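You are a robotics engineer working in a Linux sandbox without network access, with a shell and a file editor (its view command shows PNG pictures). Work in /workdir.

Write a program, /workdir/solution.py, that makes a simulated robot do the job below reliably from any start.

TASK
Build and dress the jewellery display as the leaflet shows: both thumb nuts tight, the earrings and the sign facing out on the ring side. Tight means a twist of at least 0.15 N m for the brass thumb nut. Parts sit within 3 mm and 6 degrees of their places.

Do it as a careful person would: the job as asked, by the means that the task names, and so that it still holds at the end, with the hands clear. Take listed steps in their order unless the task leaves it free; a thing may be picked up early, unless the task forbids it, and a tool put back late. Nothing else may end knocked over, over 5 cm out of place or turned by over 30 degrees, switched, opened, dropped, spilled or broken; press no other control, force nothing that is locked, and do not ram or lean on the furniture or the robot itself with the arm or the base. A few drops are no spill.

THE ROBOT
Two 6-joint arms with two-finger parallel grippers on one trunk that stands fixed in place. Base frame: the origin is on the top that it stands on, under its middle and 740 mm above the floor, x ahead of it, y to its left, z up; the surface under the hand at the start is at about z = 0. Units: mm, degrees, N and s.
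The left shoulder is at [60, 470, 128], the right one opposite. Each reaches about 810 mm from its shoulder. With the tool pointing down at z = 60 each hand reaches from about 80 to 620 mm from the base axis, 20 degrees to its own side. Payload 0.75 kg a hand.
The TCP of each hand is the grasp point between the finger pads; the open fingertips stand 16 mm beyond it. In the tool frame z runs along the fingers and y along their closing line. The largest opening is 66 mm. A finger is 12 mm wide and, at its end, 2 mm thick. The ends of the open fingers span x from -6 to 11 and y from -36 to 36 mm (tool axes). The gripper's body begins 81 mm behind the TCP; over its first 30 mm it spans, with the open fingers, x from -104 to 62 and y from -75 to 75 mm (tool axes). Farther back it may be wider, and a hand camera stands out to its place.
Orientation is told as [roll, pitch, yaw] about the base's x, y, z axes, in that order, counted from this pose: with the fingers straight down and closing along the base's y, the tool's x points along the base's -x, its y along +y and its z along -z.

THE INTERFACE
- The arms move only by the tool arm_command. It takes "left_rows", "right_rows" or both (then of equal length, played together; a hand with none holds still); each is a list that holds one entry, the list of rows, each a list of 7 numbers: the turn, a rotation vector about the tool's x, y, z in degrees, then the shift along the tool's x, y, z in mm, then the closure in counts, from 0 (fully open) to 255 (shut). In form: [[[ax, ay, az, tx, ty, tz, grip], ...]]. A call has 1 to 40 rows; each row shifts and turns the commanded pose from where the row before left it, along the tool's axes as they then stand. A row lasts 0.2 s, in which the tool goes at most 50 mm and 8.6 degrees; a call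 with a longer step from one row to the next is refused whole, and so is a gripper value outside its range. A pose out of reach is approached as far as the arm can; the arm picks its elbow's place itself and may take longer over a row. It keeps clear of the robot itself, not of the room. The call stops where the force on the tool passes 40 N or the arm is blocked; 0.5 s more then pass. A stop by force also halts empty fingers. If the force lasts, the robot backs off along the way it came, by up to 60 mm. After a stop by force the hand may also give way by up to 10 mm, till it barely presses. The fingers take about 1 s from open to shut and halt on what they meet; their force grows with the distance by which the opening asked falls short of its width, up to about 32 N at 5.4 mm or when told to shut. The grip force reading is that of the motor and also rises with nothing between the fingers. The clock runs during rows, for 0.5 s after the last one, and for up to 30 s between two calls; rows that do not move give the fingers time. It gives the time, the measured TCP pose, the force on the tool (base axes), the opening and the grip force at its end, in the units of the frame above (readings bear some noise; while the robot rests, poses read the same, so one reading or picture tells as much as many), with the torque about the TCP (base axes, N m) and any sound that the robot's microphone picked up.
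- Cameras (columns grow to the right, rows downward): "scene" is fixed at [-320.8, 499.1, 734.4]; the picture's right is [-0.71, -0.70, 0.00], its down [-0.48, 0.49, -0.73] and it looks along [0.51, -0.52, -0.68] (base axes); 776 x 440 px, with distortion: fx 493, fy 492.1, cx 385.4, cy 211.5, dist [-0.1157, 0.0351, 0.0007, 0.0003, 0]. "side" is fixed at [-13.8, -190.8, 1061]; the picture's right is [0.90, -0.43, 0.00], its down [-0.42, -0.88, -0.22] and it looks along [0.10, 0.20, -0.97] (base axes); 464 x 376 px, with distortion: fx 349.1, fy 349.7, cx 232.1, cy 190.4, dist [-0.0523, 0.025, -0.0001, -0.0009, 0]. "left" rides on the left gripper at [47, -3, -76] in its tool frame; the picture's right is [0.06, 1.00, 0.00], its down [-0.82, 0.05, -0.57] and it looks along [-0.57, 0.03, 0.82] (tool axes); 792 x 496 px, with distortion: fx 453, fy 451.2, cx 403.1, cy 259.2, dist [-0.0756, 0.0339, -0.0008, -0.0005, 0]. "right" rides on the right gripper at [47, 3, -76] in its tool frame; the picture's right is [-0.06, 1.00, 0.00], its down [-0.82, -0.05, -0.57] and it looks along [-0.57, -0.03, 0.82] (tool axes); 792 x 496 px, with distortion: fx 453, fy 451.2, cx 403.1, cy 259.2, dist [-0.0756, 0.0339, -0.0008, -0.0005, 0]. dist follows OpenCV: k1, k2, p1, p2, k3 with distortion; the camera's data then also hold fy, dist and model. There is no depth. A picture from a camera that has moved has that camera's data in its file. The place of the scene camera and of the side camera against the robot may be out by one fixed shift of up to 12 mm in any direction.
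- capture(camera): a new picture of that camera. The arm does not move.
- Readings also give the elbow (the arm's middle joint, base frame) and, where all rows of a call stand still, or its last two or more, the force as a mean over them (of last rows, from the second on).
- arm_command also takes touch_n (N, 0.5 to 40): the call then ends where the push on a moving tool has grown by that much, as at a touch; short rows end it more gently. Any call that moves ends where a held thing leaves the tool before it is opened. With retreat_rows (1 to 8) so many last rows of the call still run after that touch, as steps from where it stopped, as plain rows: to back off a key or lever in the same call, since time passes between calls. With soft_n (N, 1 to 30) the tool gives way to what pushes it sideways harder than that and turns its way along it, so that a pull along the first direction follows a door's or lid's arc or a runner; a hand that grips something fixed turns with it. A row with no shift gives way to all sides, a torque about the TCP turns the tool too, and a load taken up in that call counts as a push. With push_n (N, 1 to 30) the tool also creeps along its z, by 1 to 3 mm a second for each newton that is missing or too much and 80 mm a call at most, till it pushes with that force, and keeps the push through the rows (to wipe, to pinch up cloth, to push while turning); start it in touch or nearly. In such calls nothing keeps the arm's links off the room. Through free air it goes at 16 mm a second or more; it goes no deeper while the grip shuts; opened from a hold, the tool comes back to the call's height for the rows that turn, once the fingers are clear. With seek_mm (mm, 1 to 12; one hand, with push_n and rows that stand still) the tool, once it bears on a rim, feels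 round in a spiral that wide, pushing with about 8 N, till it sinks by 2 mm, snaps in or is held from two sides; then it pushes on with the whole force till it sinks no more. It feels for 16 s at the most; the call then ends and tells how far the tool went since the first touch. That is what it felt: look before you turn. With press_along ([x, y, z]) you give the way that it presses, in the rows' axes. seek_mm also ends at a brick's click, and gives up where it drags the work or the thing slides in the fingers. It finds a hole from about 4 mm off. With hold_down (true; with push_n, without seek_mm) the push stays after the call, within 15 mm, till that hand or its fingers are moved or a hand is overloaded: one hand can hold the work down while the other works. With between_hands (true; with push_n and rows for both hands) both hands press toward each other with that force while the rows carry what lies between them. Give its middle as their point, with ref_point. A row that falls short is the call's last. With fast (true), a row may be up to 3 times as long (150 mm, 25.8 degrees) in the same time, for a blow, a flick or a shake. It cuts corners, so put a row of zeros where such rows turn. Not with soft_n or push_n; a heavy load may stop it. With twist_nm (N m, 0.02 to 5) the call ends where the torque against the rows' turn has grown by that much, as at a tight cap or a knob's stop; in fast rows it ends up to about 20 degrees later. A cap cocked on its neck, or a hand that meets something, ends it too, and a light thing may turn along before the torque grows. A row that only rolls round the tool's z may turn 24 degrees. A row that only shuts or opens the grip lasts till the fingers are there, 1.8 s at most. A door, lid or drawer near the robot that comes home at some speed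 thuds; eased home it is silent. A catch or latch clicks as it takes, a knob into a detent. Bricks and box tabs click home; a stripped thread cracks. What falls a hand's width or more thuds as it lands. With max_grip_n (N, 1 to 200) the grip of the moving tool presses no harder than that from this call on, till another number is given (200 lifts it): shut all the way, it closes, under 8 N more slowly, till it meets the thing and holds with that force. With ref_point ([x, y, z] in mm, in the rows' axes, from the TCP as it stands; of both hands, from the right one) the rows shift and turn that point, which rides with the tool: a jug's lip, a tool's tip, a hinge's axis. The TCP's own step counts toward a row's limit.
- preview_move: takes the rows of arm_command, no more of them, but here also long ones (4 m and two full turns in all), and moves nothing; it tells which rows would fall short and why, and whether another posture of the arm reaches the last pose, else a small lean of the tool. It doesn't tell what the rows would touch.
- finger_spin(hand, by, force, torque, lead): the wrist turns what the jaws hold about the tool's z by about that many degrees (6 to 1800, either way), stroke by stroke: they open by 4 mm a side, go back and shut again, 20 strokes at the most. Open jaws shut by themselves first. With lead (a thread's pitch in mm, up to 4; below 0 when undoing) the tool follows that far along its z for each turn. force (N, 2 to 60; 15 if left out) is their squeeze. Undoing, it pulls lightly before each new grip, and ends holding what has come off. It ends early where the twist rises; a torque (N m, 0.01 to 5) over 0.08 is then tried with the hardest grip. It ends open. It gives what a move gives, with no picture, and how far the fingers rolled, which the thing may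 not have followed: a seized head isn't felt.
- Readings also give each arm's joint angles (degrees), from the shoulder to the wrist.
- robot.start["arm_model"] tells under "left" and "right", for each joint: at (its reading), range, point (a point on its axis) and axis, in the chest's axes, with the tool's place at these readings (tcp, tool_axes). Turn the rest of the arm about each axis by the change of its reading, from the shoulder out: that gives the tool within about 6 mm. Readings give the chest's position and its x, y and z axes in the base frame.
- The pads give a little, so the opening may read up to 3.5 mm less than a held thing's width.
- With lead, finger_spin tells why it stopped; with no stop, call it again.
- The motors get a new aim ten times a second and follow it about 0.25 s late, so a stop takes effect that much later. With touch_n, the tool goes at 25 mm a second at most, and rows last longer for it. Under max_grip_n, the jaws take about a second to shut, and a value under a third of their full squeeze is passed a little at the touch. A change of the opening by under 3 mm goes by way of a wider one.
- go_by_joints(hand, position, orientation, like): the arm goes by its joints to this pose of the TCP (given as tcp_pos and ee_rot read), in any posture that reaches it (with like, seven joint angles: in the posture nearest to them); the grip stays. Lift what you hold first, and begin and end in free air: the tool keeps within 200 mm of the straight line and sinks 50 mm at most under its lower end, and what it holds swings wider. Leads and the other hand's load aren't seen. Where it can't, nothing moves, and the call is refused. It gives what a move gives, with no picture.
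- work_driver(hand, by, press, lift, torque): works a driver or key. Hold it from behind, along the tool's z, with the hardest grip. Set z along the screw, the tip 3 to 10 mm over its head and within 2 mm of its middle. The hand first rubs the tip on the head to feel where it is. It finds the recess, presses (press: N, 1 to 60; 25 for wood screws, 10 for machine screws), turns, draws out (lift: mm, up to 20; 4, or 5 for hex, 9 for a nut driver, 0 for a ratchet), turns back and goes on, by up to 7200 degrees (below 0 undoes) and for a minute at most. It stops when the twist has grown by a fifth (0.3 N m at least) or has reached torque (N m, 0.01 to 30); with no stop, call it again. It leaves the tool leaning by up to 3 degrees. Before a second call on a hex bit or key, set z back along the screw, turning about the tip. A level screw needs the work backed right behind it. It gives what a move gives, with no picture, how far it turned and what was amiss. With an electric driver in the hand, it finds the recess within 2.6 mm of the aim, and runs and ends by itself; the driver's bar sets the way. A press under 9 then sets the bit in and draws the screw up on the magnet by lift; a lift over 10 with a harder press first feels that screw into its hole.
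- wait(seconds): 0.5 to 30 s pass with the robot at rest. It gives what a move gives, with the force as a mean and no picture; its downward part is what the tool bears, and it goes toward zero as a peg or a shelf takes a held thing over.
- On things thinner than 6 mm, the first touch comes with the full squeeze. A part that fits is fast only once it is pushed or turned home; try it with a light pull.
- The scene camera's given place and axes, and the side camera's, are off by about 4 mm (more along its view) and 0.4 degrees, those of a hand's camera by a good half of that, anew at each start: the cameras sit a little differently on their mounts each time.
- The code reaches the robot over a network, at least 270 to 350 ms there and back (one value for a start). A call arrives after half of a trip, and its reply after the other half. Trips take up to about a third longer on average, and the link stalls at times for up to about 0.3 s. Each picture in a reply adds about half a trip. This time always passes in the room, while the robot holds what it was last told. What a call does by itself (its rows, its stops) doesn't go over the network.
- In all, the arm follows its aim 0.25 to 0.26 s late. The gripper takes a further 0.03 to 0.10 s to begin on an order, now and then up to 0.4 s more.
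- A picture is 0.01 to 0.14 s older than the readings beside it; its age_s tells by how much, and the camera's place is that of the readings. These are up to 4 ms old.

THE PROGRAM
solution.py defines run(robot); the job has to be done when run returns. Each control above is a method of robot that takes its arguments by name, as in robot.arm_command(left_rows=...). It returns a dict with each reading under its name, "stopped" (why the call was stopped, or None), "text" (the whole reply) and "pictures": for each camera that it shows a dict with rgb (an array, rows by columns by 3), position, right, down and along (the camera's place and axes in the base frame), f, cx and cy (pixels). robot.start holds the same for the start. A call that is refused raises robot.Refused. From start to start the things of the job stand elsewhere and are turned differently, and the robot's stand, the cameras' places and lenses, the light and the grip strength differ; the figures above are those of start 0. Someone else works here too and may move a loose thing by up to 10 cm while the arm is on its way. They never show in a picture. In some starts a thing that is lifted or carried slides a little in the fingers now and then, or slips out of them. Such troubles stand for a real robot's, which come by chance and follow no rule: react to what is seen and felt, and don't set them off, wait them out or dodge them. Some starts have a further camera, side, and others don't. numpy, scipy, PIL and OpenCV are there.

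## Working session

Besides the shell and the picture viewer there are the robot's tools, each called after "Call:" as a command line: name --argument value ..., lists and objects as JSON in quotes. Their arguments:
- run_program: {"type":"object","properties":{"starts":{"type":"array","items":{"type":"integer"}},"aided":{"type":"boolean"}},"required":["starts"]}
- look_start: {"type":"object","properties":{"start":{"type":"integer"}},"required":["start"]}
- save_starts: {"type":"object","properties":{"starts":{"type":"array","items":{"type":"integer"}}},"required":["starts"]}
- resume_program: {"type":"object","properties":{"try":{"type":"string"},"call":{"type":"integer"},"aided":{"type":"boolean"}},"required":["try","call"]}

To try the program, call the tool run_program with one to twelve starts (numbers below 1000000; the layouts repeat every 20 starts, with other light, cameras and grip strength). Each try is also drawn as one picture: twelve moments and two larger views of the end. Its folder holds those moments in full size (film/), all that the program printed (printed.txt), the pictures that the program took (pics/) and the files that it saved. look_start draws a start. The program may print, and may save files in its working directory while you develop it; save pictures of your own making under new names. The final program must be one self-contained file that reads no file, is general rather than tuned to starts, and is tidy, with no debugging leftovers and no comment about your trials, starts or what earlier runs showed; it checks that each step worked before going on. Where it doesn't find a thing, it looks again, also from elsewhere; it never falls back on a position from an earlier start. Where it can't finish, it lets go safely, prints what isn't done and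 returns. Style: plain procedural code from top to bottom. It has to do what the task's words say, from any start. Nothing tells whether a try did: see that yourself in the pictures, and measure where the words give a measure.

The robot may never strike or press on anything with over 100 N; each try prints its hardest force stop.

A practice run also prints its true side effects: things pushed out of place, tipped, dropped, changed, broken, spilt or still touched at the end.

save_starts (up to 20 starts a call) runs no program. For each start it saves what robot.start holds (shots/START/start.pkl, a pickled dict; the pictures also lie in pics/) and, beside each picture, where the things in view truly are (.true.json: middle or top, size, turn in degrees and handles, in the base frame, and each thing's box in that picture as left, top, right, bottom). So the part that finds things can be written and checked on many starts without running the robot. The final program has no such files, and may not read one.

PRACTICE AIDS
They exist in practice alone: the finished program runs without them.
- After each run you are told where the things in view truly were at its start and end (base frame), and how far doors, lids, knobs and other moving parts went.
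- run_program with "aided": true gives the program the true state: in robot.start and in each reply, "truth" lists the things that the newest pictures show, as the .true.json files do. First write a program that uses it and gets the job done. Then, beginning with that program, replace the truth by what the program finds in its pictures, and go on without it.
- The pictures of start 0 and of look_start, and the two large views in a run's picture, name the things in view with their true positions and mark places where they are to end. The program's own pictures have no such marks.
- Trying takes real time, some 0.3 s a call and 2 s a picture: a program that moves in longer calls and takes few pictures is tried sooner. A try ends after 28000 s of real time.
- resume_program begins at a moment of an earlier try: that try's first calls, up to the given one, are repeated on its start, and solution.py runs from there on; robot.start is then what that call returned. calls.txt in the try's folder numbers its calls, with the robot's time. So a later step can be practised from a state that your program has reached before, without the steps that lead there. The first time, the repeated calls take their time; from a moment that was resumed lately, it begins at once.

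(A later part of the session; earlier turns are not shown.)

```bash
cd /workdir && cat src/h_handle.py
```

```text
# ---------------------------------------------------------------------------
# Picking parts up and setting them in
# ---------------------------------------------------------------------------

SLIDES = np.array([shift(x, 0, z) @ turn(Y, angle)          # of a part between the pads
                   for x, z, angle in product(range(-12, 13, 4), range(-8, 21, 4), range(-30, 31, 6))])


def shown(thing, pictures, share=0.3):
    return max(support(thing, [picture])[0] for picture in pictures) > share


def measure(hands, things, loose=None):
    """Fit the things to new pictures from these hands; give those, and the map from the room to the first hand."""
    pictures = [look(hand) for hand in hands]
    told = hands[0].pose
    match(things, pictures, hands, loose)
    part, pinch = hands[0].held, hands[0].pinch
    if part is things[0] and not shown(part, pictures):     # it may have slid in the fingers
        unslid = pinch.pose, part.pose
        sweep(part, pictures, SLIDES @ part.pose, 0, 1)
        match(things, pictures, hands)
        if not shown(part, pictures, 0.6):
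            pinch.pose, part.pose = unslid
    log("measure", *[to_twist(inv(tool_pose(h, h.joints)) @ h.pose)[:3] for h in hands], *["| " + " ".join("%s %.2f/%.2f" % (t.kind, *support(t, [p])) for t in things) for p in pictures])
    snapshot("measure", pictures, things)
    return [keep(picture) for picture in pictures], told @ inv(hands[0].pose)


def confirm(things, pictures):
    for thing in things:
        if not shown(thing, pictures):
            raise Trouble("the %s isn't where it was expected" % thing.kind)


def sight_grip(hand, part, grip):
    """Look at a part, or for an edge-on card at its slot; give the tool pose at which this hand has that grip on it."""
    things = carriers(part) if part.kind in CARDS and part.on else [part, *carriers(part)]
    pictures, to_hand = measure([hand], things)
    confirm(things[:1], pictures)
    note_pose(hand, hand.reading)
    return to_hand @ world(place_of(part)) @ grip


def reach_for(part, way):
    """Bring the open fingers round the part; give the tool pose that was aimed at."""
    hand, grip = way.hand, way.turn @ way.grip
    stand_back(other_hand(hand))
    hand.closure = 0
    travel_to(hand, world(way.seat) @ grip @ shift(z=-standoff(part)))
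    goal = sight_grip(hand, part, grip)
    hand.closure = closure_for(way.opening)
    settle(hand, within_reach(hand, goal @ shift(z=22 - standoff(part))), PADS, 2)
    glide(hand, goal, 40)
    for attempt in range(3):
        goal = sight_grip(hand, part, grip)
        log("at grip", to_twist(inv(goal) @ hand.pose))
        if attempt == 2 or np.abs(carry(hand.pose - goal, PADS)).max() < (3 if hand.force[2] > BEARING else 1.3):
            return goal
        settle(hand, goal, PADS, 1.0)


def draw_away(part, way):
    set_fingers(way.hand, closure_for(way.opening))
    glide(way.hand, within_reach(way.hand, way.hand.pose @ shift(z=-standoff(part))), 50)
    set_fingers(way.hand, 0)


def pick_up(part, way):
    hand, goal = way.hand, reach_for(part, way)
    if hand.force[2] > BEARING:
        relax(hand, 0)
    set_fingers(hand, 255)
    log("gripped", part.name, hand.width, DEV.reply[hand.name + "_gripper_force"])
    if not -3.5 < hand.width - HOLDS[part.kind].width < 2:
        set_fingers(hand, closure_for(way.opening))
        raise Trouble("the fingers didn't close on the %s as they should" % part.kind)
    hand.held, hand.taken = part, way
    part.on, part.pose = hand.pinch, inv(world(hand.pinch)) @ goal @ inv(way.grip)
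    square_to_pads(hand)
    glide(hand, shift(z=way.seat.depth + 8) @ hand.pose, 20)
    glide(hand, within_reach(hand, shift(z=20) @ hand.pose), 50)
    log("lifted", hand.width)


def bring_watcher(holder, part, postures):
    """Bring the free hand to where its camera best sees the part and the base or rack; give the hands that look."""
    hand, place = other_hand(holder), world(part)[:3, 3]
    board = min((one for one in JOB.things if one.kind in ("base", "rack")), key=lambda one: gaps_to(one, [place])[0])
    for near in np.array([130, 230, 330]) + 0.9 * part.shape.radius:
        options = viewpoints(hand, [place], (near, near + 130), (35, 75), 12000, postures)[:80]
        if len(options) > 15:
            break
    scores = []
    for joints in options:
        picture = imagined_picture(hand, joints)
        picture.screens += JOB.things + holder.body
        own, rest = (edges_in_view(thing, picture) for thing in (part, board))
        scores.append((own.length @ own.seen) * own.seen.mean() * (0.2 + rest.seen.mean()))
    log("watcher", len(options), max(scores, default=0))
    hand.closure = 0
    for joints in options[np.argsort(-np.array(scores) / (1 + 0.03 * effort(hand, options)))[:4]]:
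        route = plan_route(hand, joints, 3)
        if route:
            follow(hand, route)
            return [holder, hand]
    return [holder]


def watch_with_both(part):
    for hand in sorted(JOB.hands, key=lambda one: one.pose[2, 3]):
        bring_watcher(other_hand(hand), part, [other_hand(hand).joints])


def landmarks(seat):
    """The things by which a seat is sighted: those that carry it, and the posts and shelf that stand with it."""
    beneath = carriers(seat)
    return [thing for thing in JOB.things if thing in beneath
            or thing.kind in ("post", "shelf") and JOB.base in beneath and rides_on(thing, JOB.base)]


def tool_over(way, height, stance=np.eye(4)):
    """The tool pose that holds the part at that height over its seat."""
    return shift(z=height) @ world(way.seat) @ stance @ way.turn @ inv(way.hand.pinch.pose @ way.hand.held.pose)


def entry_stances(part, way):
    """The stances in which a part enters: a card dips one corner into its slot, slides to that end and straightens up.

    It is the corner away from the hand, toward which pressing drives the card, if the arm reaches that far.
    """
    if part.kind not in JOB.slots:
        return [np.eye(4)]
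    for corner, _, _ in sorted(HOLDS[part.kind].ends, key=lambda end: -way.grip[:3, 2] @ end):
        stances = [shift(corner + slide * np.sign(corner)) @ turn(Y, np.degrees(rise / corner)) @ shift(-corner)
                   for slide, rise in ((-3, 3.2), (-3, 3.2), (3, 3.2), (2, 2))]
        if joint_margin(way.hand, arm_joints(way.hand, tool_over(way, way.seat.depth + 8, stances[0]))) > 2:
            break
    return stances


def line_up(part, way, hands):
    """Hold the part just over its seat, as the cameras see them; give its stances, its ends and the map to the hand."""
    hand, things, stances = way.hand, [part, *landmarks(way.seat)], None
    for tolerance in 0, 1.2, 1.2, 1.2, 6:
        pictures, to_hand = measure(hands, things)
        confirm([part] + [thing for thing in things if thing.on is None], pictures)
        stances = stances or entry_stances(part, way)
        ends = carry(hand.pinch.pose @ part.pose, HOLDS[part.kind].ends)
        goal = to_hand @ tool_over(way, way.seat.depth, stances[0])
        log("in hand", to_twist(inv(PINCH) @ hand.pinch.pose @ part.pose @ way.grip @ PINCH), "miss", landing_miss(hand, goal, ends))
        if landing_miss(hand, goal, ends) < tolerance:
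            return stances, ends, to_hand
        posture = arm_joints(hand, goal)
        log("able", norm((tool_pose(hand, posture) - goal)[:3, 3]), clearance(hand, posture, hand.width, skip=[part])[0])
        if norm((tool_pose(hand, posture) - goal)[:3, 3]) > 6 or clearance(hand, posture, hand.width, skip=[part]) < -3:
            break
        settle(hand, goal, ends, 0.8, 7)
    raise Trouble("the %s can't be lined up with its place as it is held" % part.kind)


def press_home(part, way, hands):
    """Lower the part into its seat and press it, wiggling it if it catches; if it stays out, lift it and try again."""
    hand, seat = way.hand, way.seat
    for attempt in range(5):
        stances, ends, to_hand = line_up(part, way, hands)
        lower(hand, to_hand @ tool_over(way, seat.depth - 4, stances[0]), ends)
        log("entered", to_twist(inv(to_hand @ world(seat) @ way.turn) @ world(part)), hand.force)
        for sunk, stance in zip((5.5, 6.5, 10), stances[1:]):
            glide(hand, to_hand @ tool_over(way, seat.depth - sunk, stance), 8)
            log("slid", to_twist(inv(to_hand @ world(seat) @ way.turn) @ world(part)), hand.force)
        for aim, caught in (max(seat.depth - 9, -6), max(seat.depth - 4, 1.2)), (-6, 2.2):
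            glide(hand, to_hand @ tool_over(way, aim), 15)
            if height_over(seat, part, to_hand) > caught:
                log("caught", to_twist(inv(to_hand @ world(seat) @ way.turn) @ world(part)), hand.force)
                glide(hand, to_hand @ tool_over(way, aim + 1), 1.2, 4)
            if height_over(seat, part, to_hand) > seat.depth - 3:
                break
        log("pressed", to_twist(inv(to_hand @ world(seat) @ way.turn) @ world(part)), hand.force)
        felt = height_over(seat, part, to_hand)
        relax(hand)
        _, to_hand = measure(hands, [part, *landmarks(seat)])
        log("seen", to_twist(inv(world(seat) @ way.turn) @ world(part)), hand.force)
        seen = height_over(seat, part, np.eye(4))
        on_stud_tip = part.kind == "nut" and seat.depth and min(felt, seen) > 1.1 + 0.3 * attempt
        if seen < min(2.1 + seat.depth / 5, 6) and not on_stud_tip:
            return
        note_pose(hand, hand.reading)
        glide(hand, shift(z=seat.depth + 10 - height_over(seat, part, to_hand)) @ hand.pose, 20)
    raise Trouble("the %s doesn't go into its place" % part.kind)


def height_over(seat, part, to_hand):
    return (world(part) - to_hand @ world(seat))[2, 3]


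def let_go(part, way):
    way.hand.held = None
    part.on, part.pose = (way.seat, np.eye(4)) if way.seat.on else (None, way.seat.pose)
    draw_away(part, way)


def sits_right(part, pictures):
    log("placed", part.name, to_twist(part.pose))
    log_truth(part)
    x, y, height = part.pose[:3, 3]
    upright = lean(part.pose) < (11 if part.kind in CARDS else 6)
    return shown(part, pictures, 0.5) and upright and norm([x, y, max(height, 0)]) < 4.5


def check_seating(part, hands):
    """See that a part sits as it should. If these hands' cameras don't show that, look again from elsewhere."""
    seat, things = part.on, [part, *landmarks(part.on)]
    if sits_right(part, measure(hands, things, part)[0]):
        return
    watch_with_both(part)
    pictures, _ = measure(JOB.hands, things, part)
    if not shown(part, pictures):
        lose(part)
        raise Trouble("the %s isn't in its place" % part.kind)
    if not sits_right(part, pictures):
        attach(part, make_seat(seat.on, seat.pose @ part.pose, seat.depth))
        raise Trouble("the %s doesn't sit right" % part.kind)


def set_in(part, way):
    hand, seat = way.hand, way.seat
    travel_to(hand, tool_over(way, seat.depth + 22))
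    leaving = within_reach(hand, tool_over(way, 0) @ shift(z=[0, -standoff(part)]))
    hands = bring_watcher(hand, part, [hand.joints, *arm_joints(hand, leaving)])
    press_home(part, way, hands)
    let_go(part, way)
    if rides_on(part, JOB.base):
        check_seating(part, hands)


def set_down(part, way):
    """Let a part go on the table or just over a seat, without lining it up by sight."""
    travel_to(way.hand, tool_over(way, way.seat.depth + 22))
    glide(way.hand, within_reach(way.hand, tool_over(way, 1.8 * way.seat.depth)), 15)
    let_go(part, way)


def put_back(hand):
    """Return a held part to where it was taken."""
    part, way = hand.held, hand.taken
    try:
        set_in(part, way)
    except Trouble:
        if hand.held:
            set_down(part, way)


def move_part(part, moves):
    for taking, leaving in moves:
        log("PLAN", part.name, taking.hand.name, taking.cost, leaving.cost, 180 - lean(taking.grip), "relay" * (leaving is not moves[-1][1]))
        pick_up(part, taking)
        set_in(part, leaving)


def drag_clear(shelf):
    """With the shut fingertips on its top, slide the shelf along the table to where there is room to grip it."""
    pulls = carry(turn(Z, range(0, 360, 15)), [[length, 0, 0] for length in range(0, 61, 10)])
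    skins = carry(shelf.pose, shelf.shape.points[::4]) + pulls[:, :, None]
    room = np.min([gaps_to(thing, skins).min(2) for thing in others_than(shelf)], 0)
    unblocked = np.minimum.accumulate(room, 1) > room[0, 0] - 1
    pull = pulls[unblocked][np.argmax((room.clip(max=45) - 0.1 * norm(pulls, axis=2))[unblocked])]
    way = easiest_way(make_thing(shelf.name, "shelf top", shelf.pose, shape=shelf.shape))
    hand, way.opening = way.hand, 0
    pressing = shift(z=-11) @ reach_for(shelf, way)
    for pose in pressing, shift(*pull) @ pressing:
        command(hand, ramp(hand, hand.target, arm_joints(hand, pose), 0.06))
        log("dragged", pull, hand.force, to_twist(inv(pose) @ hand.pose))
    shelf.pose = shift(*pull) @ shelf.pose
    relax(hand)
    draw_away(shelf, way)


def stand_upright(card):
    """With loose fingers, tip a card back so that its foot slides to the slot's front wall, then raise it against that.

    From anywhere else in the slot it would sag forward under its earrings.
    """
    way = easiest_way(card)
    way.opening = 50
    goal = reach_for(card, way)
    set_fingers(way.hand, closure_for(5))
    for backward in (7.8, -2):
        glide(way.hand, shift(*backward * world(card.on)[:3, 1]) @ goal, 6)
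        log("led", backward, (way.hand.pose - goal)[:3, 3] @ world(card.on)[:3, :3], way.hand.width, way.hand.force)
    draw_away(card, way)


# ---------------------------------------------------------------------------
# Tightening a nut
# ---------------------------------------------------------------------------

PITCH, NUT_OPENING = 1.0, 46.0
STROKES, STROKE = 7, 305.0              # these bring a nut down to just short of the shelf
TIGHT, TWIST_AIM = 0.15, 0.195          # N m


def roll(hand, angle, step):
    """Turn the wrist alone by that angle, in steps of that size; give the torque against a clockwise turn."""
    send(hand, np.linspace(hand.target, hand.target + [0, 0, 0, 0, 0, angle], int(abs(angle) / step) + 2)[1:])
    return -hand.torque @ hand.reading[:3, 2]


def nearest_hand(thing):
    return min(JOB.hands, key=lambda hand: norm(hand.shoulder - world(thing)[:3, 3]))


def draw_near(post):
    """If the wrist couldn't stand upright over a post, as turning its nut needs, pull the base nearer by that post."""
    hand, base = nearest_hand(post), JOB.base
    ways = (np.array([hand.shoulder, base.pose[:3, 3]]) - world(post)[:3, 3]) * [[1, 1, 0], [-1, -1, 0]]
    course = [0.7, 0.3] / norm(ways, axis=1) @ ways         # partly lengthways, so that the base turns little
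    pulls = [shift(*length * course / norm(course)) for length in (38, 28, 18)]
    pulls = [pull for pull in pulls if all(gaps_to(thing, carry(pull @ base.pose, base.shape.points)).min() > 15
                                           for thing in others_than(base))]
    slant = 180 - lean(within_reach(hand, world(post) @ shift(z=NUT_START) @ grip_on("nut")))
    log("slant", slant, len(pulls))
    if slant > 5 and pulls:
        way = easiest_way(post)
        reach_for(post, way)
        set_fingers(way.hand, 255)
        glide(way.hand, pulls[0] @ way.hand.pose, 12)
        log("pulled", pulls[0][:2, 3], way.hand.force, way.hand.width)
        base.pose = pulls[0] @ base.pose
        relax(way.hand)
        draw_away(post, way)
        take_stock()
        watch_with_both(post)
        check_seating(post, JOB.hands)


def nut_grip(hand, nut, off_axis):
    """The grip from above for the start of a stroke, with the nut that far from the wrist's axis."""
    grip = shift(z=3) @ grip_on("nut") @ shift(PINCH[0, 3] - off_axis)
    return turn(Z, arm_joints(hand, within_reach(hand, world(nut.on) @ grip))[5] + STROKE / 2) @ grip


def come_down_on(hand, nut):
    grip = nut_grip(hand, nut, 0)
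    hand.closure = closure_for(NUT_OPENING)
    travel_to(hand, world(nut.on) @ grip @ shift(z=-standoff(nut)))
    glide(hand, within_reach(hand, sight_grip(hand, nut, grip) @ shift(z=-12)), 30)


def lift_off(hand, height):
    set_fingers(hand, closure_for(NUT_OPENING))
    glide(hand, within_reach(hand, hand.pose @ shift(z=-height)), 40)


def grip_anew(hand, nut, off_axis):
    """Open the fingers, turn the wrist back, centre the fingers on the nut and shut them."""
    if hand.width < HOLDS["nut"].width - 3:
        lift_off(hand, standoff(nut))
        come_down_on(hand, nut)
    elif hand.closure == 255:
        lift_off(hand, 12)
        roll(hand, -STROKE / 2 - hand.target[5], 23)
    goal = within_reach(hand, sight_grip(hand, nut, nut_grip(hand, nut, off_axis)))
    glide(hand, goal, 20)
    log("at nut", to_twist(inv(goal) @ hand.pose), 180 - lean(goal))
    if np.abs(carry(inv(goal) @ hand.pose, PADS) - PADS).max() > 1.8:
        settle(hand, goal, PADS, 1.3)
    set_fingers(hand, 255)
    relax(hand, 0)


def draw_tight(hand, friction):
    """Turn the nut on in small steps; give the most twist that it took, beyond that of its free run."""
    twists, most = [0, 0], 0
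    while most < TWIST_AIM and len(twists) < 30 and hand.width > HOLDS["nut"].width - 3:
        twists.append(roll(hand, 3, 2) - friction)
        most = max(most, np.mean(twists[-3:]))
    log("twists", friction, twists, most, hand.width)
    return most


def tighten(nut, free_run):
    """Run the nut down its stud with strokes of the wrist, noting the twist of each in the list; then draw it tight."""
    hand = nearest_hand(nut)
    stand_back(other_hand(hand))
    come_down_on(hand, nut)
    while len(free_run) < STROKES:
        grip_anew(hand, nut, 1.5)
        free_run.append(roll(hand, STROKE, 12))
        nut.on.pose = nut.on.pose @ shift(z=-STROKE / 360 * PITCH)
        log("stroke", hand.joints[5], free_run[-1], hand.width, nut.on.pose[2, 3], hand.force)
    most = 0
    for _ in range(6):
        grip_anew(hand, nut, 2.8)
        most = max(most, draw_tight(hand, np.median(free_run)))
        if most > TIGHT + 0.02:
            break
    lift_off(hand, standoff(nut))
    log_truth(nut)
    if most < TIGHT:
        raise Trouble("a nut doesn't come tight")
```

```bash
cd /workdir && cat src/i_job.py
```

```text
# ---------------------------------------------------------------------------
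# The job
# ---------------------------------------------------------------------------

def clear_hands():
    """Put back what is held, open the fingers and draw both hands away."""
    for hand in JOB.hands:
        if hand.held:
            put_back(hand)
        elif hand.closure > closure_for(10):
            set_fingers(hand, closure_for(hand.width + 24))
    for hand in sorted(JOB.hands, key=lambda one: -one.pose[2, 3]):
        stand_back(hand)
        set_fingers(hand, 0)


def persist(step, *arguments):
    """Do a step; when it goes wrong, clear the hands, see where everything is now and try it in another posture."""
    for hand in JOB.hands:
        hand.mishaps = []
    for attempt in range(6):
        try:
            if attempt:
                clear_hands()
                for hand in JOB.hands:
                    take_charge(hand)
                if JOB.base in JOB.things:
                    take_stock()
            return step(*arguments)
        except (Trouble, ValueError, JOB.robot.Refused) as trouble:     # a search with no result gives a ValueError
            log("TROUBLE", trouble, traceback.format_exc() * (type(trouble) is not Trouble))
            snapshot("trouble")
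            JOB.troubles += 1
            if attempt == 5 or JOB.troubles > 12:
                raise Trouble(str(trouble)) from trouble
            print("Trying again:", trouble)
            for hand in JOB.hands:
                hand.mishaps.append(hand.joints)


def occupant(seat):
    return next((thing for thing in JOB.things if thing.on is seat), None)


def fill_next(wanted):
    """Fill the first empty seat that the arms can reach. A part that sits askew in it is set in anew."""
    loose = [thing for thing in JOB.things if all(thing.on is not seat for _, seat in wanted)]
    empty = [(kind, seat) for kind, seat in wanted if not occupant(seat)]
    for kind, seat in empty:
        parts = [part for part in loose if part.kind == kind]
        askew = [part for part in parts if norm((world(part) - world(seat))[:3, 3]) < 20]
        if askew and kind == "nut":             # it would stay tipped between the pads; on the table it rights itself
            taking, leaving = move_aside(askew[0], stations(askew[0]))
            if taking.cost + leaving.cost < np.inf:
                pick_up(askew[0], taking)
                set_down(askew[0], leaving)
        moves, part = min(((plan_moves(part, seat), part) for part in askew or parts), key=lambda p: cost_of(p[0]))
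        if cost_of(moves) < np.inf:
            move_part(part, moves)
            snapshot("installed")
            return
        if kind == "shelf" and part.on is None:
            drag_clear(part)
    if empty:
        raise Trouble("no hand could bring the %s to its place" % empty[0][0])


def install(wanted):
    """Fill seats, each given as (kind of part, seat); give the parts set in."""
    while not all(occupant(seat) for _, seat in wanted):
        persist(fill_next, wanted)
    return [occupant(seat) for _, seat in wanted]


def fetch_out(part, wanted):
    """Move a part to an open spot if it would be harder to reach once the wanted ones stand in their seats."""
    present, now = JOB.things, ways_at(part, place_of(part))
    JOB.things = present + [make_thing("planned", kind, world(seat)) for kind, seat in wanted]
    later, spots = ways_at(part, place_of(part)), stations(part)
    JOB.things = present
    log("fetch", part.name, min(way.cost for way in later), min(way.cost for way in now))
    if min(way.cost for way in later) > min(way.cost for way in now) + 4 and spots:
        moves = [move_aside(part, spots)]
        if cost_of(moves) < np.inf:
            move_part(part, moves)


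def name_cards():
    """Look at the earrings in the rack, from one place after another, till it is clear which card is which."""
    cards = [thing for thing in JOB.things if thing.kind in CARDS]
    targets = [world(card)[:3, 3] + [0, 0, 26] for card in cards]
    views = [Record(hand=hand, joints=joints) for hand in JOB.hands for joints in
             viewpoints(hand, targets, (170, 320), (15, 65), 20000, [rest_posture(other_hand(hand))], 75)[:200]]
    for view in views:
        camera = imagined_picture(view.hand, view.joints)
        camera.screens += JOB.things
        view.shares = np.array([earrings_in_view(card, camera)[1].mean() for card in cards])
    pictures, shares = [], np.zeros(len(cards))
    for _ in range(5):
        view = views.pop(np.argmax([np.sqrt(shares + view.shares).sum() for view in views]))
        log("card view", view.hand.name, view.shares, view.joints, len(views))
        stand_back(other_hand(view.hand))
        travel(view.hand, view.joints)
        pictures += measure([view.hand], carriers(cards[0]))[0]
        confirm(carriers(cards[0]), pictures[-1:])
        stones, shares = stones_of(cards, pictures), shares + view.shares
        if stones:
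            for card, stone in zip(cards, stones):
                card.name, card.kind, card.shape = stone, stone, SHAPES[stone]
            return
    raise Trouble("the earring cards can't be told apart")


def straighten(cards):
    """Stand the cards upright in their slots, and see that they stay so and are in the leaflet's order."""
    leaning = cards
    for _ in range(4):
        for card in leaning:
            stand_upright(card)
        watch_with_both(cards[1])
        pictures, _ = measure(JOB.hands, cards + landmarks(cards[1].on))
        log("leans", *[lean(card.pose) for card in cards])
        confirm(cards, pictures)
        if stones_of(cards, pictures) not in (CARDS, None):
            raise Trouble("the earring cards aren't in the leaflet's order")
        leaning = [card for card in cards if lean(card.pose) > 3.5]
        if not leaning:
            return
    raise Trouble("the %s keeps leaning" % leaning[0].kind)


def build(undone):
    """Go through the leaflet's steps, striking each off the list when it is done."""
    for hand in JOB.hands:
        take_charge(hand)
    base = JOB.base
    find_leaflet(first_pictures())
    JOB.things.append(JOB.leaflet)
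    persist(calibrate, base)
    JOB.things.append(base)
    persist(take_stock)

    cones = install([("cone", make_seat(base, shift(*at, 19), 7)) for at in HOLES])
    undone.remove("cones")
    install([(stone, make_seat(cone, shift(z=12), 42)) for stone, cone in zip(RINGS, cones)])
    undone.remove("rings")
    install([("sign", make_seat(base, shift(*SIGN_SLOT, 16), 10))])
    undone.remove("sign")

    frame = [("post", make_seat(base, shift(*at, 10), 16)) for at in SOCKETS]
    frame.append(("shelf", make_seat(base, shift(0, SOCKETS[0][1], 10 + POST_BODY), 24)))
    for nut in [thing for thing in JOB.things if thing.kind == "nut"]:
        persist(fetch_out, nut, frame)
    for post in install(frame[:2]):
        persist(draw_near, post)
    posts = install(frame[:2])              # anew, should the pull have unseated one
    undone.remove("posts")
    shelf, = install(frame[2:])
    undone.remove("shelf")
    nuts = install([("nut", make_seat(post, shift(z=NUT_START), 2)) for post in posts])
    undone.remove("nuts")
    for nut in nuts:
        persist(tighten, nut, [])
        snapshot("installed")
    undone.remove("tightening the nuts")

    persist(name_cards)
    slots = [make_seat(shelf, shift(x, 0, 6), 10) for x in CARD_SLOTS]
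    for stone in CARDS:
        JOB.slots[stone] += slots
    cards = install(list(zip(CARDS, slots)))
    undone.remove("earring cards")
    persist(straighten, cards)
    undone.remove("straightening the cards")


def run(robot):
    set_up(robot)
    undone = ["cones", "rings", "sign", "posts", "shelf", "nuts", "tightening the nuts", "earring cards",
              "straightening the cards", "clearing the hands"]
    try:
        build(undone)
    except (Trouble, robot.Refused) as trouble:
        print("Giving up:", trouble)
    for _ in range(3):
        try:
            clear_hands()
            undone.remove("clearing the hands")
            break
        except (Trouble, ValueError, robot.Refused) as trouble:
            print("While clearing the hands:", trouble)
    print("Not done: " + ", ".join(undone) if undone else "The display is built and dressed.")
```

```bash
cd /workdir && cat src/d_motion.py; cat dev/x20.py
```

```text
# ---------------------------------------------------------------------------
# The arms: kinematics, clearance and moves
# ---------------------------------------------------------------------------

ELBOW = (59.5, 0.0, 300.0)
FOREARM, TOOL = 300.0, 199.75
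WRIST_REACH, MOTOR_REACH = 595.0, 598.0                     # from the shoulder: truly, and as the motors tell it
JOINT_LIMITS = np.array([[-150, 150], [-90, 66], [24, 159], [-150, 150], [15, 121], [-166, 166]])
MOTOR_LIMITS = np.array([[-174, 174], [-103, 69], [22, 177], [-174, 174], [5, 125], [-174, 174]])
JOINT_SAG = np.array([0, 2.3, 1.8, 2.4, 1.6, 0])            # under the arm's weight, for each metre of lever
JOINT_SWING = np.array([0.9, -2.4, -1.8, 1.05, 0.9, 1.2])   # from where each joint comes to an exact place
JOINT_PLAY = np.array([0.26, -0.68, -0.33, 0.13, 0.03, 0.26])       # how far short of its aim friction then stops it
JOINT_RATES = np.array([25, 25, 30, 40, 40, 40])            # about how far each joint gets in a second
DOWN = turn(Y, 180)
PINCH = shift(3.3, 0, 13)                                   # the spot between the pads that holds a part
ROW_GRAIN = np.repeat([10, 100], 3)                         # the robot rounds a row to so many steps a unit
FULL_OPENING = 66.0
BEARING = 11.0                                              # N; over this push from below, the hand is in touch
SIDE_ROOM = 578.0                                           # the arms stay this near the middle line

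JOB = Record()                                              # what is known of the robot and the things; see set_up


class Trouble(Exception):
    """A step didn't work out."""


def make_thing(name, kind, pose, on=None, shape=None):
    return Record(name=name, kind=kind, shape=shape or SHAPES[kind], pose=pose, on=on)


def lose(thing):
    JOB.things.remove(thing)
    JOB.missing.append(thing)


def make_seat(on, pose, depth):
    """A place for a part, on a thing or on the table, into which it sinks by that depth."""
    return Record(on=on, pose=pose, depth=depth)


def make_hand(name, side, start):
    hand = Record(name=name, side=side, shoulder=np.array([60, 470 * side, 128.0]), on=None, pose=None,
                  offsets=np.zeros(6), stand=np.zeros(3), lag=np.zeros(6), skews=[], mishaps=[],
                  closure=0, held=None, taken=None, aim=None, target=None)
    data = start["pictures"][name]
    hand.read_mount = hand.mount = camera_pose({
        "position": [47.2, -3 * side, -75.9], "right": [0.06 * side, 0.9982, 0],
        "down": [-0.817, 0.049 * side, -0.5746], "along": [-0.5736, 0.0345 * side, 0.8184]})
    hand.white, hand.lens = table_tint(data["rgb"]), data
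    hand.pinch = Record(name=name + " pinch", pose=PINCH, on=hand)
    hand.jaws = [Record(name=name + " jaw", side=k, pose=None, on=hand) for k in (-1, 1)]
    hand.body = [make_thing(name + " finger", "gripper", np.eye(4), jaw, shape)
                 for jaw in hand.jaws for shape in finger_shape(jaw.side)]
    hand.body.append(make_thing(name + " gripper", "gripper", np.eye(4), hand))
    return hand


def other_hand(hand):
    return JOB.hands[hand is JOB.hands[0]]


def read_pose(name, reply):
    roll, pitch, yaw = reply[name + "_ee_rot"]
    return shift(*reply[name + "_tcp_pos"]) @ turn(Z, yaw) @ turn(Y, pitch) @ turn(X, roll) @ DOWN


def camera_pose(data):
    pose = shift(*data["position"])
    pose[:3, :3] = Rotation.from_matrix(np.array([data["right"], data["down"], data["along"]]).T).as_matrix()
    return pose


def arm_frames(hand, joints):
    """Poses of the elbow, the wrist and the tool, for one posture or a stack of them."""
    q = np.moveaxis(np.asarray(joints), -1, 0)
    elbow = shift(*hand.shoulder) @ turn(Z, q[0]) @ turn(Y, q[1]) @ shift(*ELBOW)
    wrist = elbow @ turn(Y, q[2]) @ shift(z=FOREARM)
    return elbow, wrist, wrist @ turn(Z, q[3]) @ turn(Y, q[4]) @ turn(Z, q[5]) @ shift(z=TOOL)


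def tool_pose(hand, joints):
    return arm_frames(hand, joints)[2]


def arm_joints(hand, pose, least_bend=12.0):
    """The posture for a tool pose, or a stack of them; beyond its reach the arm points at the pose."""
    wrist = pose[..., :3, 3] - TOOL * pose[..., :3, 2] - hand.shoulder
    upper, crank = norm(ELBOW), np.arctan2(ELBOW[0], ELBOW[2])
    cosine = ((wrist ** 2).sum(-1) - upper ** 2 - FOREARM ** 2) / (2 * upper * FOREARM)
    bend = np.arccos(np.clip(cosine, -1, np.cos(np.radians(least_bend))))
    waist = np.arctan2(wrist[..., 1], wrist[..., 0])
    shoulder = (np.arctan2(norm(wrist[..., :2], axis=-1), wrist[..., 2]) - crank
                - np.arctan2(FOREARM * np.sin(bend), upper + FOREARM * np.cos(bend)))
    m = turn(Y, -np.degrees(shoulder + bend + crank)) @ turn(Z, -np.degrees(waist)) @ pose
    return np.degrees(np.stack([waist, shoulder, bend + crank, np.arctan2(m[..., 1, 2], m[..., 0, 2]),
                                np.arccos(np.clip(m[..., 2, 2], -1, 1)), np.arctan2(m[..., 2, 1], -m[..., 2, 0])], -1))


def within_reach(hand, pose):
    """The tool pose, or a stack of them, leant about the pinch by as much as the arm needs to reach it."""
    length = TOOL + PINCH[2, 3]
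    for shoulder, reach in (hand.shoulder, WRIST_REACH), (hand.shoulder + hand.stand, MOTOR_REACH):
        x, y, z = np.moveaxis(carry(inv(pose @ PINCH), [shoulder])[..., 0, :], -1, 0)
        distance, bearing = norm([x, y, z], axis=0), np.degrees(np.arctan2(y, x))
        widest = np.arccos(np.clip((distance ** 2 + length ** 2 - reach ** 2) / (2 * distance * length), -1, 1))
        excess = np.degrees(np.arccos(-z / distance) - widest).clip(min=0)
        pose = pose @ PINCH @ turn(Z, bearing) @ turn(Y, -excess) @ turn(Z, -bearing) @ inv(PINCH)
    return pose


def true_joints(hand, reading):
    """The arm's true posture, from the tool pose that its motors tell."""
    return arm_joints(hand, shift(*hand.stand) @ reading, 0) + hand.offsets


def reading_at(hand, joints):
    return shift(*-hand.stand) @ tool_pose(hand, np.asarray(joints) - hand.offsets)


def motor_joints(hand, joints):
    """What the motors read in that posture; with the arm nearly stretched, this differs much from the truth."""
    return arm_joints(hand, reading_at(hand, joints), 11)


def joint_margin(hand, joints):
    return np.min([np.minimum(angles - limits[:, 0], limits[:, 1] - angles)
                   for angles, limits in ((joints, JOINT_LIMITS), (motor_joints(hand, joints), MOTOR_LIMITS))], (0, -1))


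def note_pose(hand, reading):
    hand.reading, hand.joints = reading, true_joints(hand, reading)
    hand.pose = tool_pose(hand, hand.joints)


def note_readings(reply):
    for hand in JOB.hands:
        note_pose(hand, read_pose(hand.name, reply))
        hand.width = FULL_OPENING if reply[hand.name + "_width"] > 65 else reply[hand.name + "_width"]
        hand.force = np.array(reply[hand.name + "_wrist_force"])
        hand.torque = np.array(reply[hand.name + "_wrist_torque"])
        for jaw in hand.jaws:
            jaw.pose = shift(y=jaw.side * hand.width / 2)


def arm_balls(hand, joints, width):
    """Balls (centres for each posture, radii) that enclose the fingers, the gripper and the arm."""
    balls = [(x, k * (width / 2 + y), 16 - back, 0.5) for k in (-1, 1) for back in (0.5, 6, 12, 19, 27, 36)
             for x in (8 + 0.2 * back, 3.5 - 0.08 * back, -1 - 0.36 * back) for y in (0.1 * back, 2 + 0.42 * back)]
    balls += [(x, k * (width / 2 + 15), z, 16) for k in (-1, 1) for x in (-18, 12) for z in (-38, -60)]
    balls += [(x, y, -88, 22) for x in (-16, 8) for y in (-62, -32, 0, 32, 62)]
    balls += [(49, 0, -85, 22), (-92, 0, -115, 38), (-55, 0, -118, 32), (0, 0, -125, 48), (0, 0, -165, 45)]
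    groups = [np.array([(-59.5, 0, z, 45) for z in (0, -50)] + [(0, 0, 0, 45)], float),
              np.array([(0, 0, z, 40) for z in range(0, -300, -45)], float), np.array(balls)]
    centres = [carry(frame, group[:, :3]) for frame, group in zip(arm_frames(hand, joints), groups)]
    return np.concatenate(centres, -2), np.concatenate([group[:, 3] for group in groups])


def gaps_to(thing, points):
    """Distance of points from a thing, whose solids are taken as blocks, wedges or drums."""
    local, gaps = carry(inv(world(thing)), points), []
    for (low, high), planes in zip(thing.shape.boxes, thing.shape.hulls):
        offset, half = np.abs(local - (low + high) / 2), (high - low) / 2
        if len(planes) > 30 and np.isclose(half[0], half[1]):
            offset, half = np.stack([norm(offset[..., :2], axis=-1), offset[..., 2]], -1), half[1:]
        gaps.append(norm((offset - half).clip(min=0), axis=-1) + (offset - half).max(-1).clip(max=0))
        if len(planes) == 5:
            gaps[-1] = np.maximum(gaps[-1], (local @ planes[:, :3].T + planes[:, 3]).max(-1))
    return np.min(gaps, 0)


def clearance(hand, joints, width, load=None, skip=(), beside=(), floor=0.0):
    """For each posture, the least gap (up to 60 mm) to the table, the things and the other arm's postures."""
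    centres, radii = arm_balls(hand, np.atleast_2d(joints), width)
    if load is not None:
        skin = load.shape.points[load.shape.sharp]
        skin = carry(inv(hand.pose) @ world(load), skin[::len(skin) // 90 + 1])
        centres = np.concatenate([centres, carry(tool_pose(hand, np.atleast_2d(joints)), skin)], 1)
        radii = np.r_[radii, np.ones(len(skin))]
    radii = np.broadcast_to(radii, centres.shape[:2])
    gaps = (np.minimum(centres[..., 2] - floor, SIDE_ROOM - np.abs(centres[..., 1])) - radii).clip(max=60)
    for thing in JOB.things:
        if thing is not load and thing not in skip:
            middle = carry(world(thing), [thing.shape.middle])
            near = norm(centres - middle, axis=-1) - radii < thing.shape.radius + 60
            gaps[near] = np.minimum(gaps[near], gaps_to(thing, centres[near]) - radii[near])
    for posture in beside:
        others, sizes = arm_balls(other_hand(hand), posture, FULL_OPENING)
        between = cdist(centres.reshape(-1, 3), others) - sizes
        gaps = np.minimum(gaps, between.min(1).reshape(gaps.shape) - radii - 20)
    overhead = norm((arm_frames(hand, joints)[1][..., :3, 3] - hand.shoulder)[..., :2], axis=-1)
    return np.minimum(gaps.min(1), overhead - 90)       # over its shoulder, the wrist can't be steered


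def sag(hand, joints):
    heights = tool_pose(hand, np.asarray(joints)[..., None, :] + 0.01 * np.eye(7, 6))[..., 2, 3]
    return JOINT_SAG * np.degrees(heights[..., 6:] - heights[..., :6]) / 10


def note_aim(hand, aim):
    """Take this as the commanded pose; the target is the posture in which it leaves the arm."""
    hand.aim, hand.target = aim, true_joints(hand, aim)
    for _ in range(5):
        hand.target = true_joints(hand, aim) + sag(hand, hand.target)


def send(hand, postures):
    """Lead the arm through the postures, a row for each; tell why it stopped, if it did."""
    poses = tool_pose(hand, motor_joints(hand, postures - sag(hand, postures)).clip(*MOTOR_LIMITS.T))
    for batch in np.array_split(poses, -(-len(poses) // 40)):
        rows, aim = [], hand.aim
        for pose in batch:
            step = np.round(to_twist(inv(aim) @ pose) * ROW_GRAIN) / ROW_GRAIN
            rows.append([*map(float, np.roll(step, 3)), int(hand.closure)])
            aim = aim @ from_twist(step)
        reply = JOB.robot.arm_command(**{hand.name + "_rows": [rows]})
        stopped = reply["stopped"] or ("out of reach" if "out of reach" in reply["text"] else None)
        note_readings(reply)
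        note_aim(hand, reading_at(hand, hand.joints - sag(hand, hand.joints)) if stopped else aim)
        if stopped:
            return stopped
    return None


def take_charge(hand):
    """Send the hand to a given pose near by, which makes its commanded pose known."""
    place = [round(value) for value in hand.reading[:3, 3] + [0, 20 * hand.side, 20]]
    note_readings(JOB.robot.go_by_joints(hand=hand.name, position=place, orientation=[0, 0, 0]))
    note_aim(hand, shift(*place) @ DOWN)


def command(hand, postures):
    stopped = send(hand, postures)
    part = hand.held
    if part and ("left the tool" in (stopped or "") or hand.width < HOLDS[part.kind].width - 8):
        lose(part)
        hand.held = None
        raise Trouble("the %s has slipped out of the fingers" % part.kind)
    if stopped:
        raise Trouble(stopped)


def ramp(hand, start, end, pace=1.0):
    """Postures from one to another that start and end gently and keep within what a row may do."""
    poses = tool_pose(hand, np.linspace(start, end, 9))
    steps = np.array([to_twist(step) for step in inv(poses[:-1]) @ poses[1:]])
    rows = 8 * max(norm(steps[:, :3], axis=1).max() / 45, norm(steps[:, 3:], axis=1).max() / 8.2) / pace
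    count = int(np.ceil(rows)) + 2
    speeds = np.minimum(np.minimum(np.arange(1, count + 1), np.arange(count, 0, -1)), 3)
    return start + (end - start) * np.cumsum(speeds)[:, None] / speeds.sum()


def plan_route(hand, goal, leeway):
    """Postures that lead to the goal and keep well clear of everything but at the two ends; None if there are none."""
    ends, beside = np.array([hand.joints, goal]), [other_hand(hand).joints]
    end_gaps = clearance(hand, ends, hand.width, hand.held, beside=beside)

    def shortfall(postures):
        away = cdist(tool_pose(hand, postures)[:, :3, 3], tool_pose(hand, ends)[:, :3, 3])
        wanted = (end_gaps - 0.2 * np.abs(end_gaps) - 1 + 0.25 * (away - 30).clip(min=0)).min(1)
        gaps = clearance(hand, postures, hand.width, hand.held, beside=beside)
        return np.maximum(wanted.clip(max=25) - gaps, 0.08 * (wanted.clip(max=45) - gaps)).clip(min=0)

    raised = arm_joints(hand, shift(z=[[30], [60], [95], [135], [190], [250]]) @ tool_pose(hand, ends), 20)
    scattered = np.linspace(*ends, 70) + JOB.random.normal([0, -15, 0, 0, 0, 0], [15, 15, 20, 15, 15, 30], (70, 6))
    stops = np.vstack([*(ends + wrapped(raised - ends)), scattered]).clip(*JOINT_LIMITS.T)
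    stops = np.vstack([ends, stops[shortfall(stops) < 6]])
    costs, shortfalls = cdist(stops / JOINT_RATES, stops / JOINT_RATES) + 0.6, {}
    while True:
        route, previous = [1], dijkstra(costs, indices=0, return_predecessors=True)[1]
        while route[0] != 0:
            route.insert(0, previous[route[0]])
        legs = list(zip(route, route[1:]))
        if all(leg in shortfalls for leg in legs):
            break
        for a, b in set(legs) - set(shortfalls):
            count = int(np.abs((stops[b] - stops[a]) * [10, 10, 7, 5, 5, 2.5]).max() / 20) + 3
            shortfalls[a, b] = shortfall(np.linspace(stops[a], stops[b], count)).max()
            costs[a, b] += 2 * shortfalls[a, b]
    if max(shortfalls[leg] for leg in legs) > 2 or len(shortfalls) > 300: log("route", len(legs), len(shortfalls), [shortfalls[leg] for leg in legs], end_gaps)
    return list(stops[route[1:]]) if max(shortfalls[leg] for leg in legs) < leeway else None


def follow(hand, route):
    hand.lag = np.zeros(6)
    command(hand, np.vstack([ramp(hand, a, b) for a, b in zip([hand.target] + route, route)] + 2 * route[-1:]))


def travel(hand, goal):
    route = plan_route(hand, goal, 10) or plan_route(hand, goal, 15)
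    if route is None:
        raise Trouble("no clear way for the %s arm" % hand.name)
    follow(hand, route)


def travel_to(hand, pose):
    travel(hand, arm_joints(hand, within_reach(hand, pose)))


def closure_for(width):
    return round(max(0, FULL_OPENING - width) / FULL_OPENING * 255)


def set_fingers(hand, closure):
    hand.closure = closure
    note_readings(JOB.robot.arm_command(**{hand.name + "_rows": [[[0, 0, 0, 0, 0, 0, closure]]]}))


def relax(hand, weight=0.6):
    """Aim the arm at where it is, so that it bears down with only that share of its friction."""
    command(hand, ramp(hand, hand.target, hand.joints - JOINT_PLAY * [0, weight, 0, 0, 0, 0]))


def glide(hand, goal, speed, wiggle=0.0):
    """Lead the tool along a straight line, with each joint's aim ahead by what its friction takes.

    With a wiggle, the wrist stirs the fingertips in a spiral that grows to that radius.
    """
    start = tool_pose(hand, hand.joints)
    twist = to_twist(inv(start) @ goal)
    count = int(max(norm(twist[:3]) / (0.2 * speed), norm(twist[3:]) / 3)) + 1
    path = arm_joints(hand, np.array([start @ from_twist(twist * min(1, (k + 1) / count)) for k in range(count + 1)]))
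    path += np.abs(JOINT_PLAY) * np.tanh((path[-1] - hand.joints) / 0.5)
    spiral = np.degrees(wiggle / TOOL) * np.linspace(0.2, 1, count) * np.exp(1.1j * np.arange(count))
    path[:-1, 3:5] += np.c_[spiral.real / np.sin(np.radians(hand.joints[4])), spiral.imag]
    command(hand, path)


def swung_to(hand, joints, goal, tips):
    """The posture in which the shoulder alone has brought the tips (points on the tool) to their height at the goal."""
    for _ in range(3):
        place, wanted = carry(np.array([tool_pose(hand, joints), goal]), tips).mean(1)
        joints = joints + [0, np.degrees((place - wanted)[2] / norm((place - hand.shoulder)[:2])), 0, 0, 0, 0]
    return joints


def landing_miss(hand, goal, tips):
    """How far from their goal the tips would land if the shoulder alone lowered them."""
    return norm(carry(tool_pose(hand, swung_to(hand, hand.joints, goal, tips)) - goal, tips), axis=1).max()


def settle(hand, goal, tips, tolerance, hover=0):
    """Bring the tips to their goal, or that far above it. Each joint comes from the same side each time."""
    posture = swung_to(hand, arm_joints(hand, goal), shift(z=hover) @ goal, tips)
    for attempt in range(12):
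        path = posture + hand.lag - JOINT_PLAY + np.outer([1, 0.75, 0.5, 0.25, 0, 0], JOINT_SWING)
        command(hand, np.vstack([ramp(hand, hand.target, path[0])[1:], path]))
        hand.lag = (hand.lag + (posture - hand.joints) * max(0.25, 0.7 / (1 + attempt))).clip(-1.5, 1.5)
        miss = landing_miss(hand, goal, tips) if hover else norm(carry(hand.pose - goal, tips))
        log("settle", miss, hand.joints - posture, hand.lag)
        if miss < tolerance * (1 + attempt / 10) or hand.force[2] > BEARING:
            return


def lower(hand, goal, tips):
    """Lower the tips by the shoulder alone, while friction holds the other joints where they have settled."""
    start, way = hand.joints - JOINT_PLAY * [0, 1, 0, 0, 0, 0], swung_to(hand, hand.joints, goal, tips) - hand.joints
    command(hand, start + np.outer([0, 0.3, 0.6, 0.8, 1, 1], way))




_line_up, _height_over, _fill_next, _install = line_up, height_over, fill_next, install
XP = Record(bias=0, dragged=False, mode=None)
MODES = {(301, 7): "retry", (407, 16): "retry", (288, 8): "retry", (344, -38): "retry", (380, 30): "miss", (415, 10): "miss",
         (354, -11): "miss", (439, -47): "miss", (389, -27): "tip", (387, -59): "tip", (392, 23): "tip", (352, 22): "tip"}
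def install(wanted):
    XP.mode = XP.mode or MODES[min(MODES, key=lambda k: norm(JOB.base.pose[:2, 3] - k))]
    return _install([w for w in wanted if w[0] in ("post", "shelf", "nut")])
def tighten(nut, run): pass
def name_cards(): pass
def straighten(cards): pass
def fill_next(wanted):
    if wanted[0][0] == "shelf" and not XP.dragged:
        XP.dragged = True
        shelf = [t for t in JOB.things if t.kind == "shelf"][0]
        if min(gaps_to(t, carry(shelf.pose, shelf.shape.points)).min() for t in others_than(shelf)) < 38:
            log("XP drag from", to_twist(shelf.pose)); drag_clear(shelf); log("XP drag to", to_twist(shelf.pose))
            raise Trouble("dragged")
    return _fill_next(wanted)
def line_up(part, way, hands):
    stances, ends, to_hand = _line_up(part, way, hands)
    XP.bias = 0
    if part.kind == "nut" and way.seat.depth: log("XP lined", [(t["centre"][2], t["tilt"]) for t in DEV.truth if t["name"] in ("slotted shelf", "square post")].__repr__())
    if part.kind == "nut" and way.seat.depth and not hasattr(part, "tried"):
        part.tried = True
        XP.bias = dict(retry=2, miss=0, tip=-3)[XP.mode]
        off = carry(turn(Z, JOB.random.uniform(0, 360)), [[JOB.random.uniform(3, 4.5), 0, 0]])[0]
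        log("XP", XP.mode, off)
        if XP.mode != "retry":
            to_hand = shift(*off) @ to_hand
            settle(way.hand, to_hand @ tool_over(way, way.seat.depth), ends, 0.8, 7)
    return stances, ends, to_hand
def height_over(*a): return _height_over(*a) + XP.bias
```

```bash
cd /workdir && ls runs/044_start3001; for s in 3001; do echo == $s; grep -n "XP\|PLAN nut" runs/044_start$s/log.txt | head -40; done
```

```text
calls.txt
film
film.png
log.txt
pics
printed.txt
replies.pkl
snap001.pkl
snap002.pkl
snap003.pkl
snap004.pkl
snap005.pkl
snap006.pkl
snap007.pkl
snap008.pkl
snap009.pkl
snap010.pkl
snap011.pkl
snap012.pkl
snap013.pkl
snap014.pkl
snap015.pkl
snap016.pkl
snap017.pkl
snap018.pkl
snap019.pkl
snap020.pkl
snap021.pkl
snap022.pkl
snap023.pkl
snap024.pkl
snap025.pkl
snap026.pkl
snap027.pkl
snap028.pkl
snap029.pkl
snap030.pkl
snap031.pkl
snap032.pkl
snap033.pkl
snap034.pkl
snap035.pkl
snap036.pkl
snap037.pkl
snap038.pkl
snap039.pkl
snap040.pkl
snap041.pkl
snap042.pkl
snap043.pkl
snap044.pkl
snap045.pkl
snap046.pkl
snap047.pkl
snap048.pkl
snap049.pkl
snap050.pkl
snap051.pkl
snap052.pkl
snap053.pkl
snap054.pkl
snap055.pkl
snap056.pkl
snap057.pkl
snap058.pkl
snap059.pkl
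snap060.pkl
snap061.pkl
snap062.pkl
snap063.pkl
snap064.pkl
snap065.pkl
snap066.pkl
snap067.pkl
snap068.pkl
snap069.pkl
snap070.pkl
snap071.pkl
snap072.pkl
snap073.pkl
snap074.pkl
snap075.pkl
snap076.pkl
snap077.pkl
snap078.pkl
snap079.pkl
snap080.pkl
snap081.pkl
snap082.pkl
snap083.pkl
snap084.pkl
snap085.pkl
snap086.pkl
snap087.pkl
snap088.pkl
snap089.pkl
snap090.pkl
snap091.pkl
snap092.pkl
snap093.pkl
snap094.pkl
snap095.pkl
snap096.pkl
snap097.pkl
snap098.pkl
snap099.pkl
snap100.pkl
snap101.pkl
snap102.pkl
snap103.pkl
snap104.pkl
snap105.pkl
snap106.pkl
snap107.pkl
snap108.pkl
snap109.pkl
snap110.pkl
snap111.pkl
snap112.pkl
snap113.pkl
snap114.pkl
snap115.pkl
snap116.pkl
snap117.pkl
snap118.pkl
snap119.pkl
snap120.pkl
snap121.pkl
snap122.pkl
snap123.pkl
snap124.pkl
snap125.pkl
snap126.pkl
snap127.pkl
snap128.pkl
snap129.pkl
snap130.pkl
solution.py
trace.txt
== 3001
172: 387.3 c174 p70 PLAN nut 8 left 8.57 11.44 6.00 
198: 438.5 c196 p77 XP lined [(70.0, 0), (70.0, 0), (113.0, 0)]
199: 438.5 c196 p77 XP retry [-4.35  0.3   0.  ]
230: 475.6 c219 p87 XP lined [(86.0, 2), (70.0, 2), (122.0, 4)]
251: 510.5 c236 p95 XP lined [(85.0, 3), (70.0, 1), (122.0, 4)]
281: 553.7 c259 p107 XP lined [(85.0, 4), (70.0, 3), (121.0, 4)]
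311: 595.2 c281 p119 XP lined [(85.0, 4), (70.0, 4), (124.0, 4)]
346: 738.1 c343 p141 PLAN nut 8 left 8.68 11.73 6.00 
385: 805.8 c373 p153 XP lined [(77.0, 19), (70.0, 4), (118.0, 12)]
412: 838.2 c393 p163 XP lined [(77.0, 15), (70.0, 3), (117.0, 9)]
475:1093.3 c512 p209 PLAN nut 8 left 8.81 13.02 6.00 
508:1189.5 c563 p228 PLAN nut 8 left 11.78 14.87 0.00 
541:1310.5 c617 p248 PLAN nut 8 left 13.45 15.42 18.00 
569:1372.2 c641 p256 XP lined [(70.0, 0), (70.0, 0), (113.0, 0)]
587:1402.2 c657 p262 XP lined [(70.0, 0), (70.0, 0), (113.0, 0)]
604:1428.6 c671 p268 XP lined [(70.0, 0), (70.0, 0), (113.0, 0)]
619:1450.0 c683 p274 XP lined [(70.0, 0), (70.0, 0), (113.0, 0)]
636:1476.4 c697 p280 XP lined [(70.0, 0), (70.0, 0), (113.0, 0)]
691:1639.8 c775 p308 PLAN nut 8 left 15.84 19.51 36.00 
720:1705.9 c800 p315 XP lined [(70.0, 0), (70.0, 0), (113.0, 0)]
736:1729.8 c813 p321 XP lined [(70.0, 0), (70.0, 0), (113.0, 0)]
753:1756.2 c827 p327 XP lined [(70.0, 0), (70.0, 0), (113.0, 0)]
768:1777.4 c839 p333 XP lined [(70.0, 0), (70.0, 0), (113.0, 0)]
791:1810.0 c857 p341 XP lined [(70.0, 0), (70.0, 0), (113.0, 0)]
```

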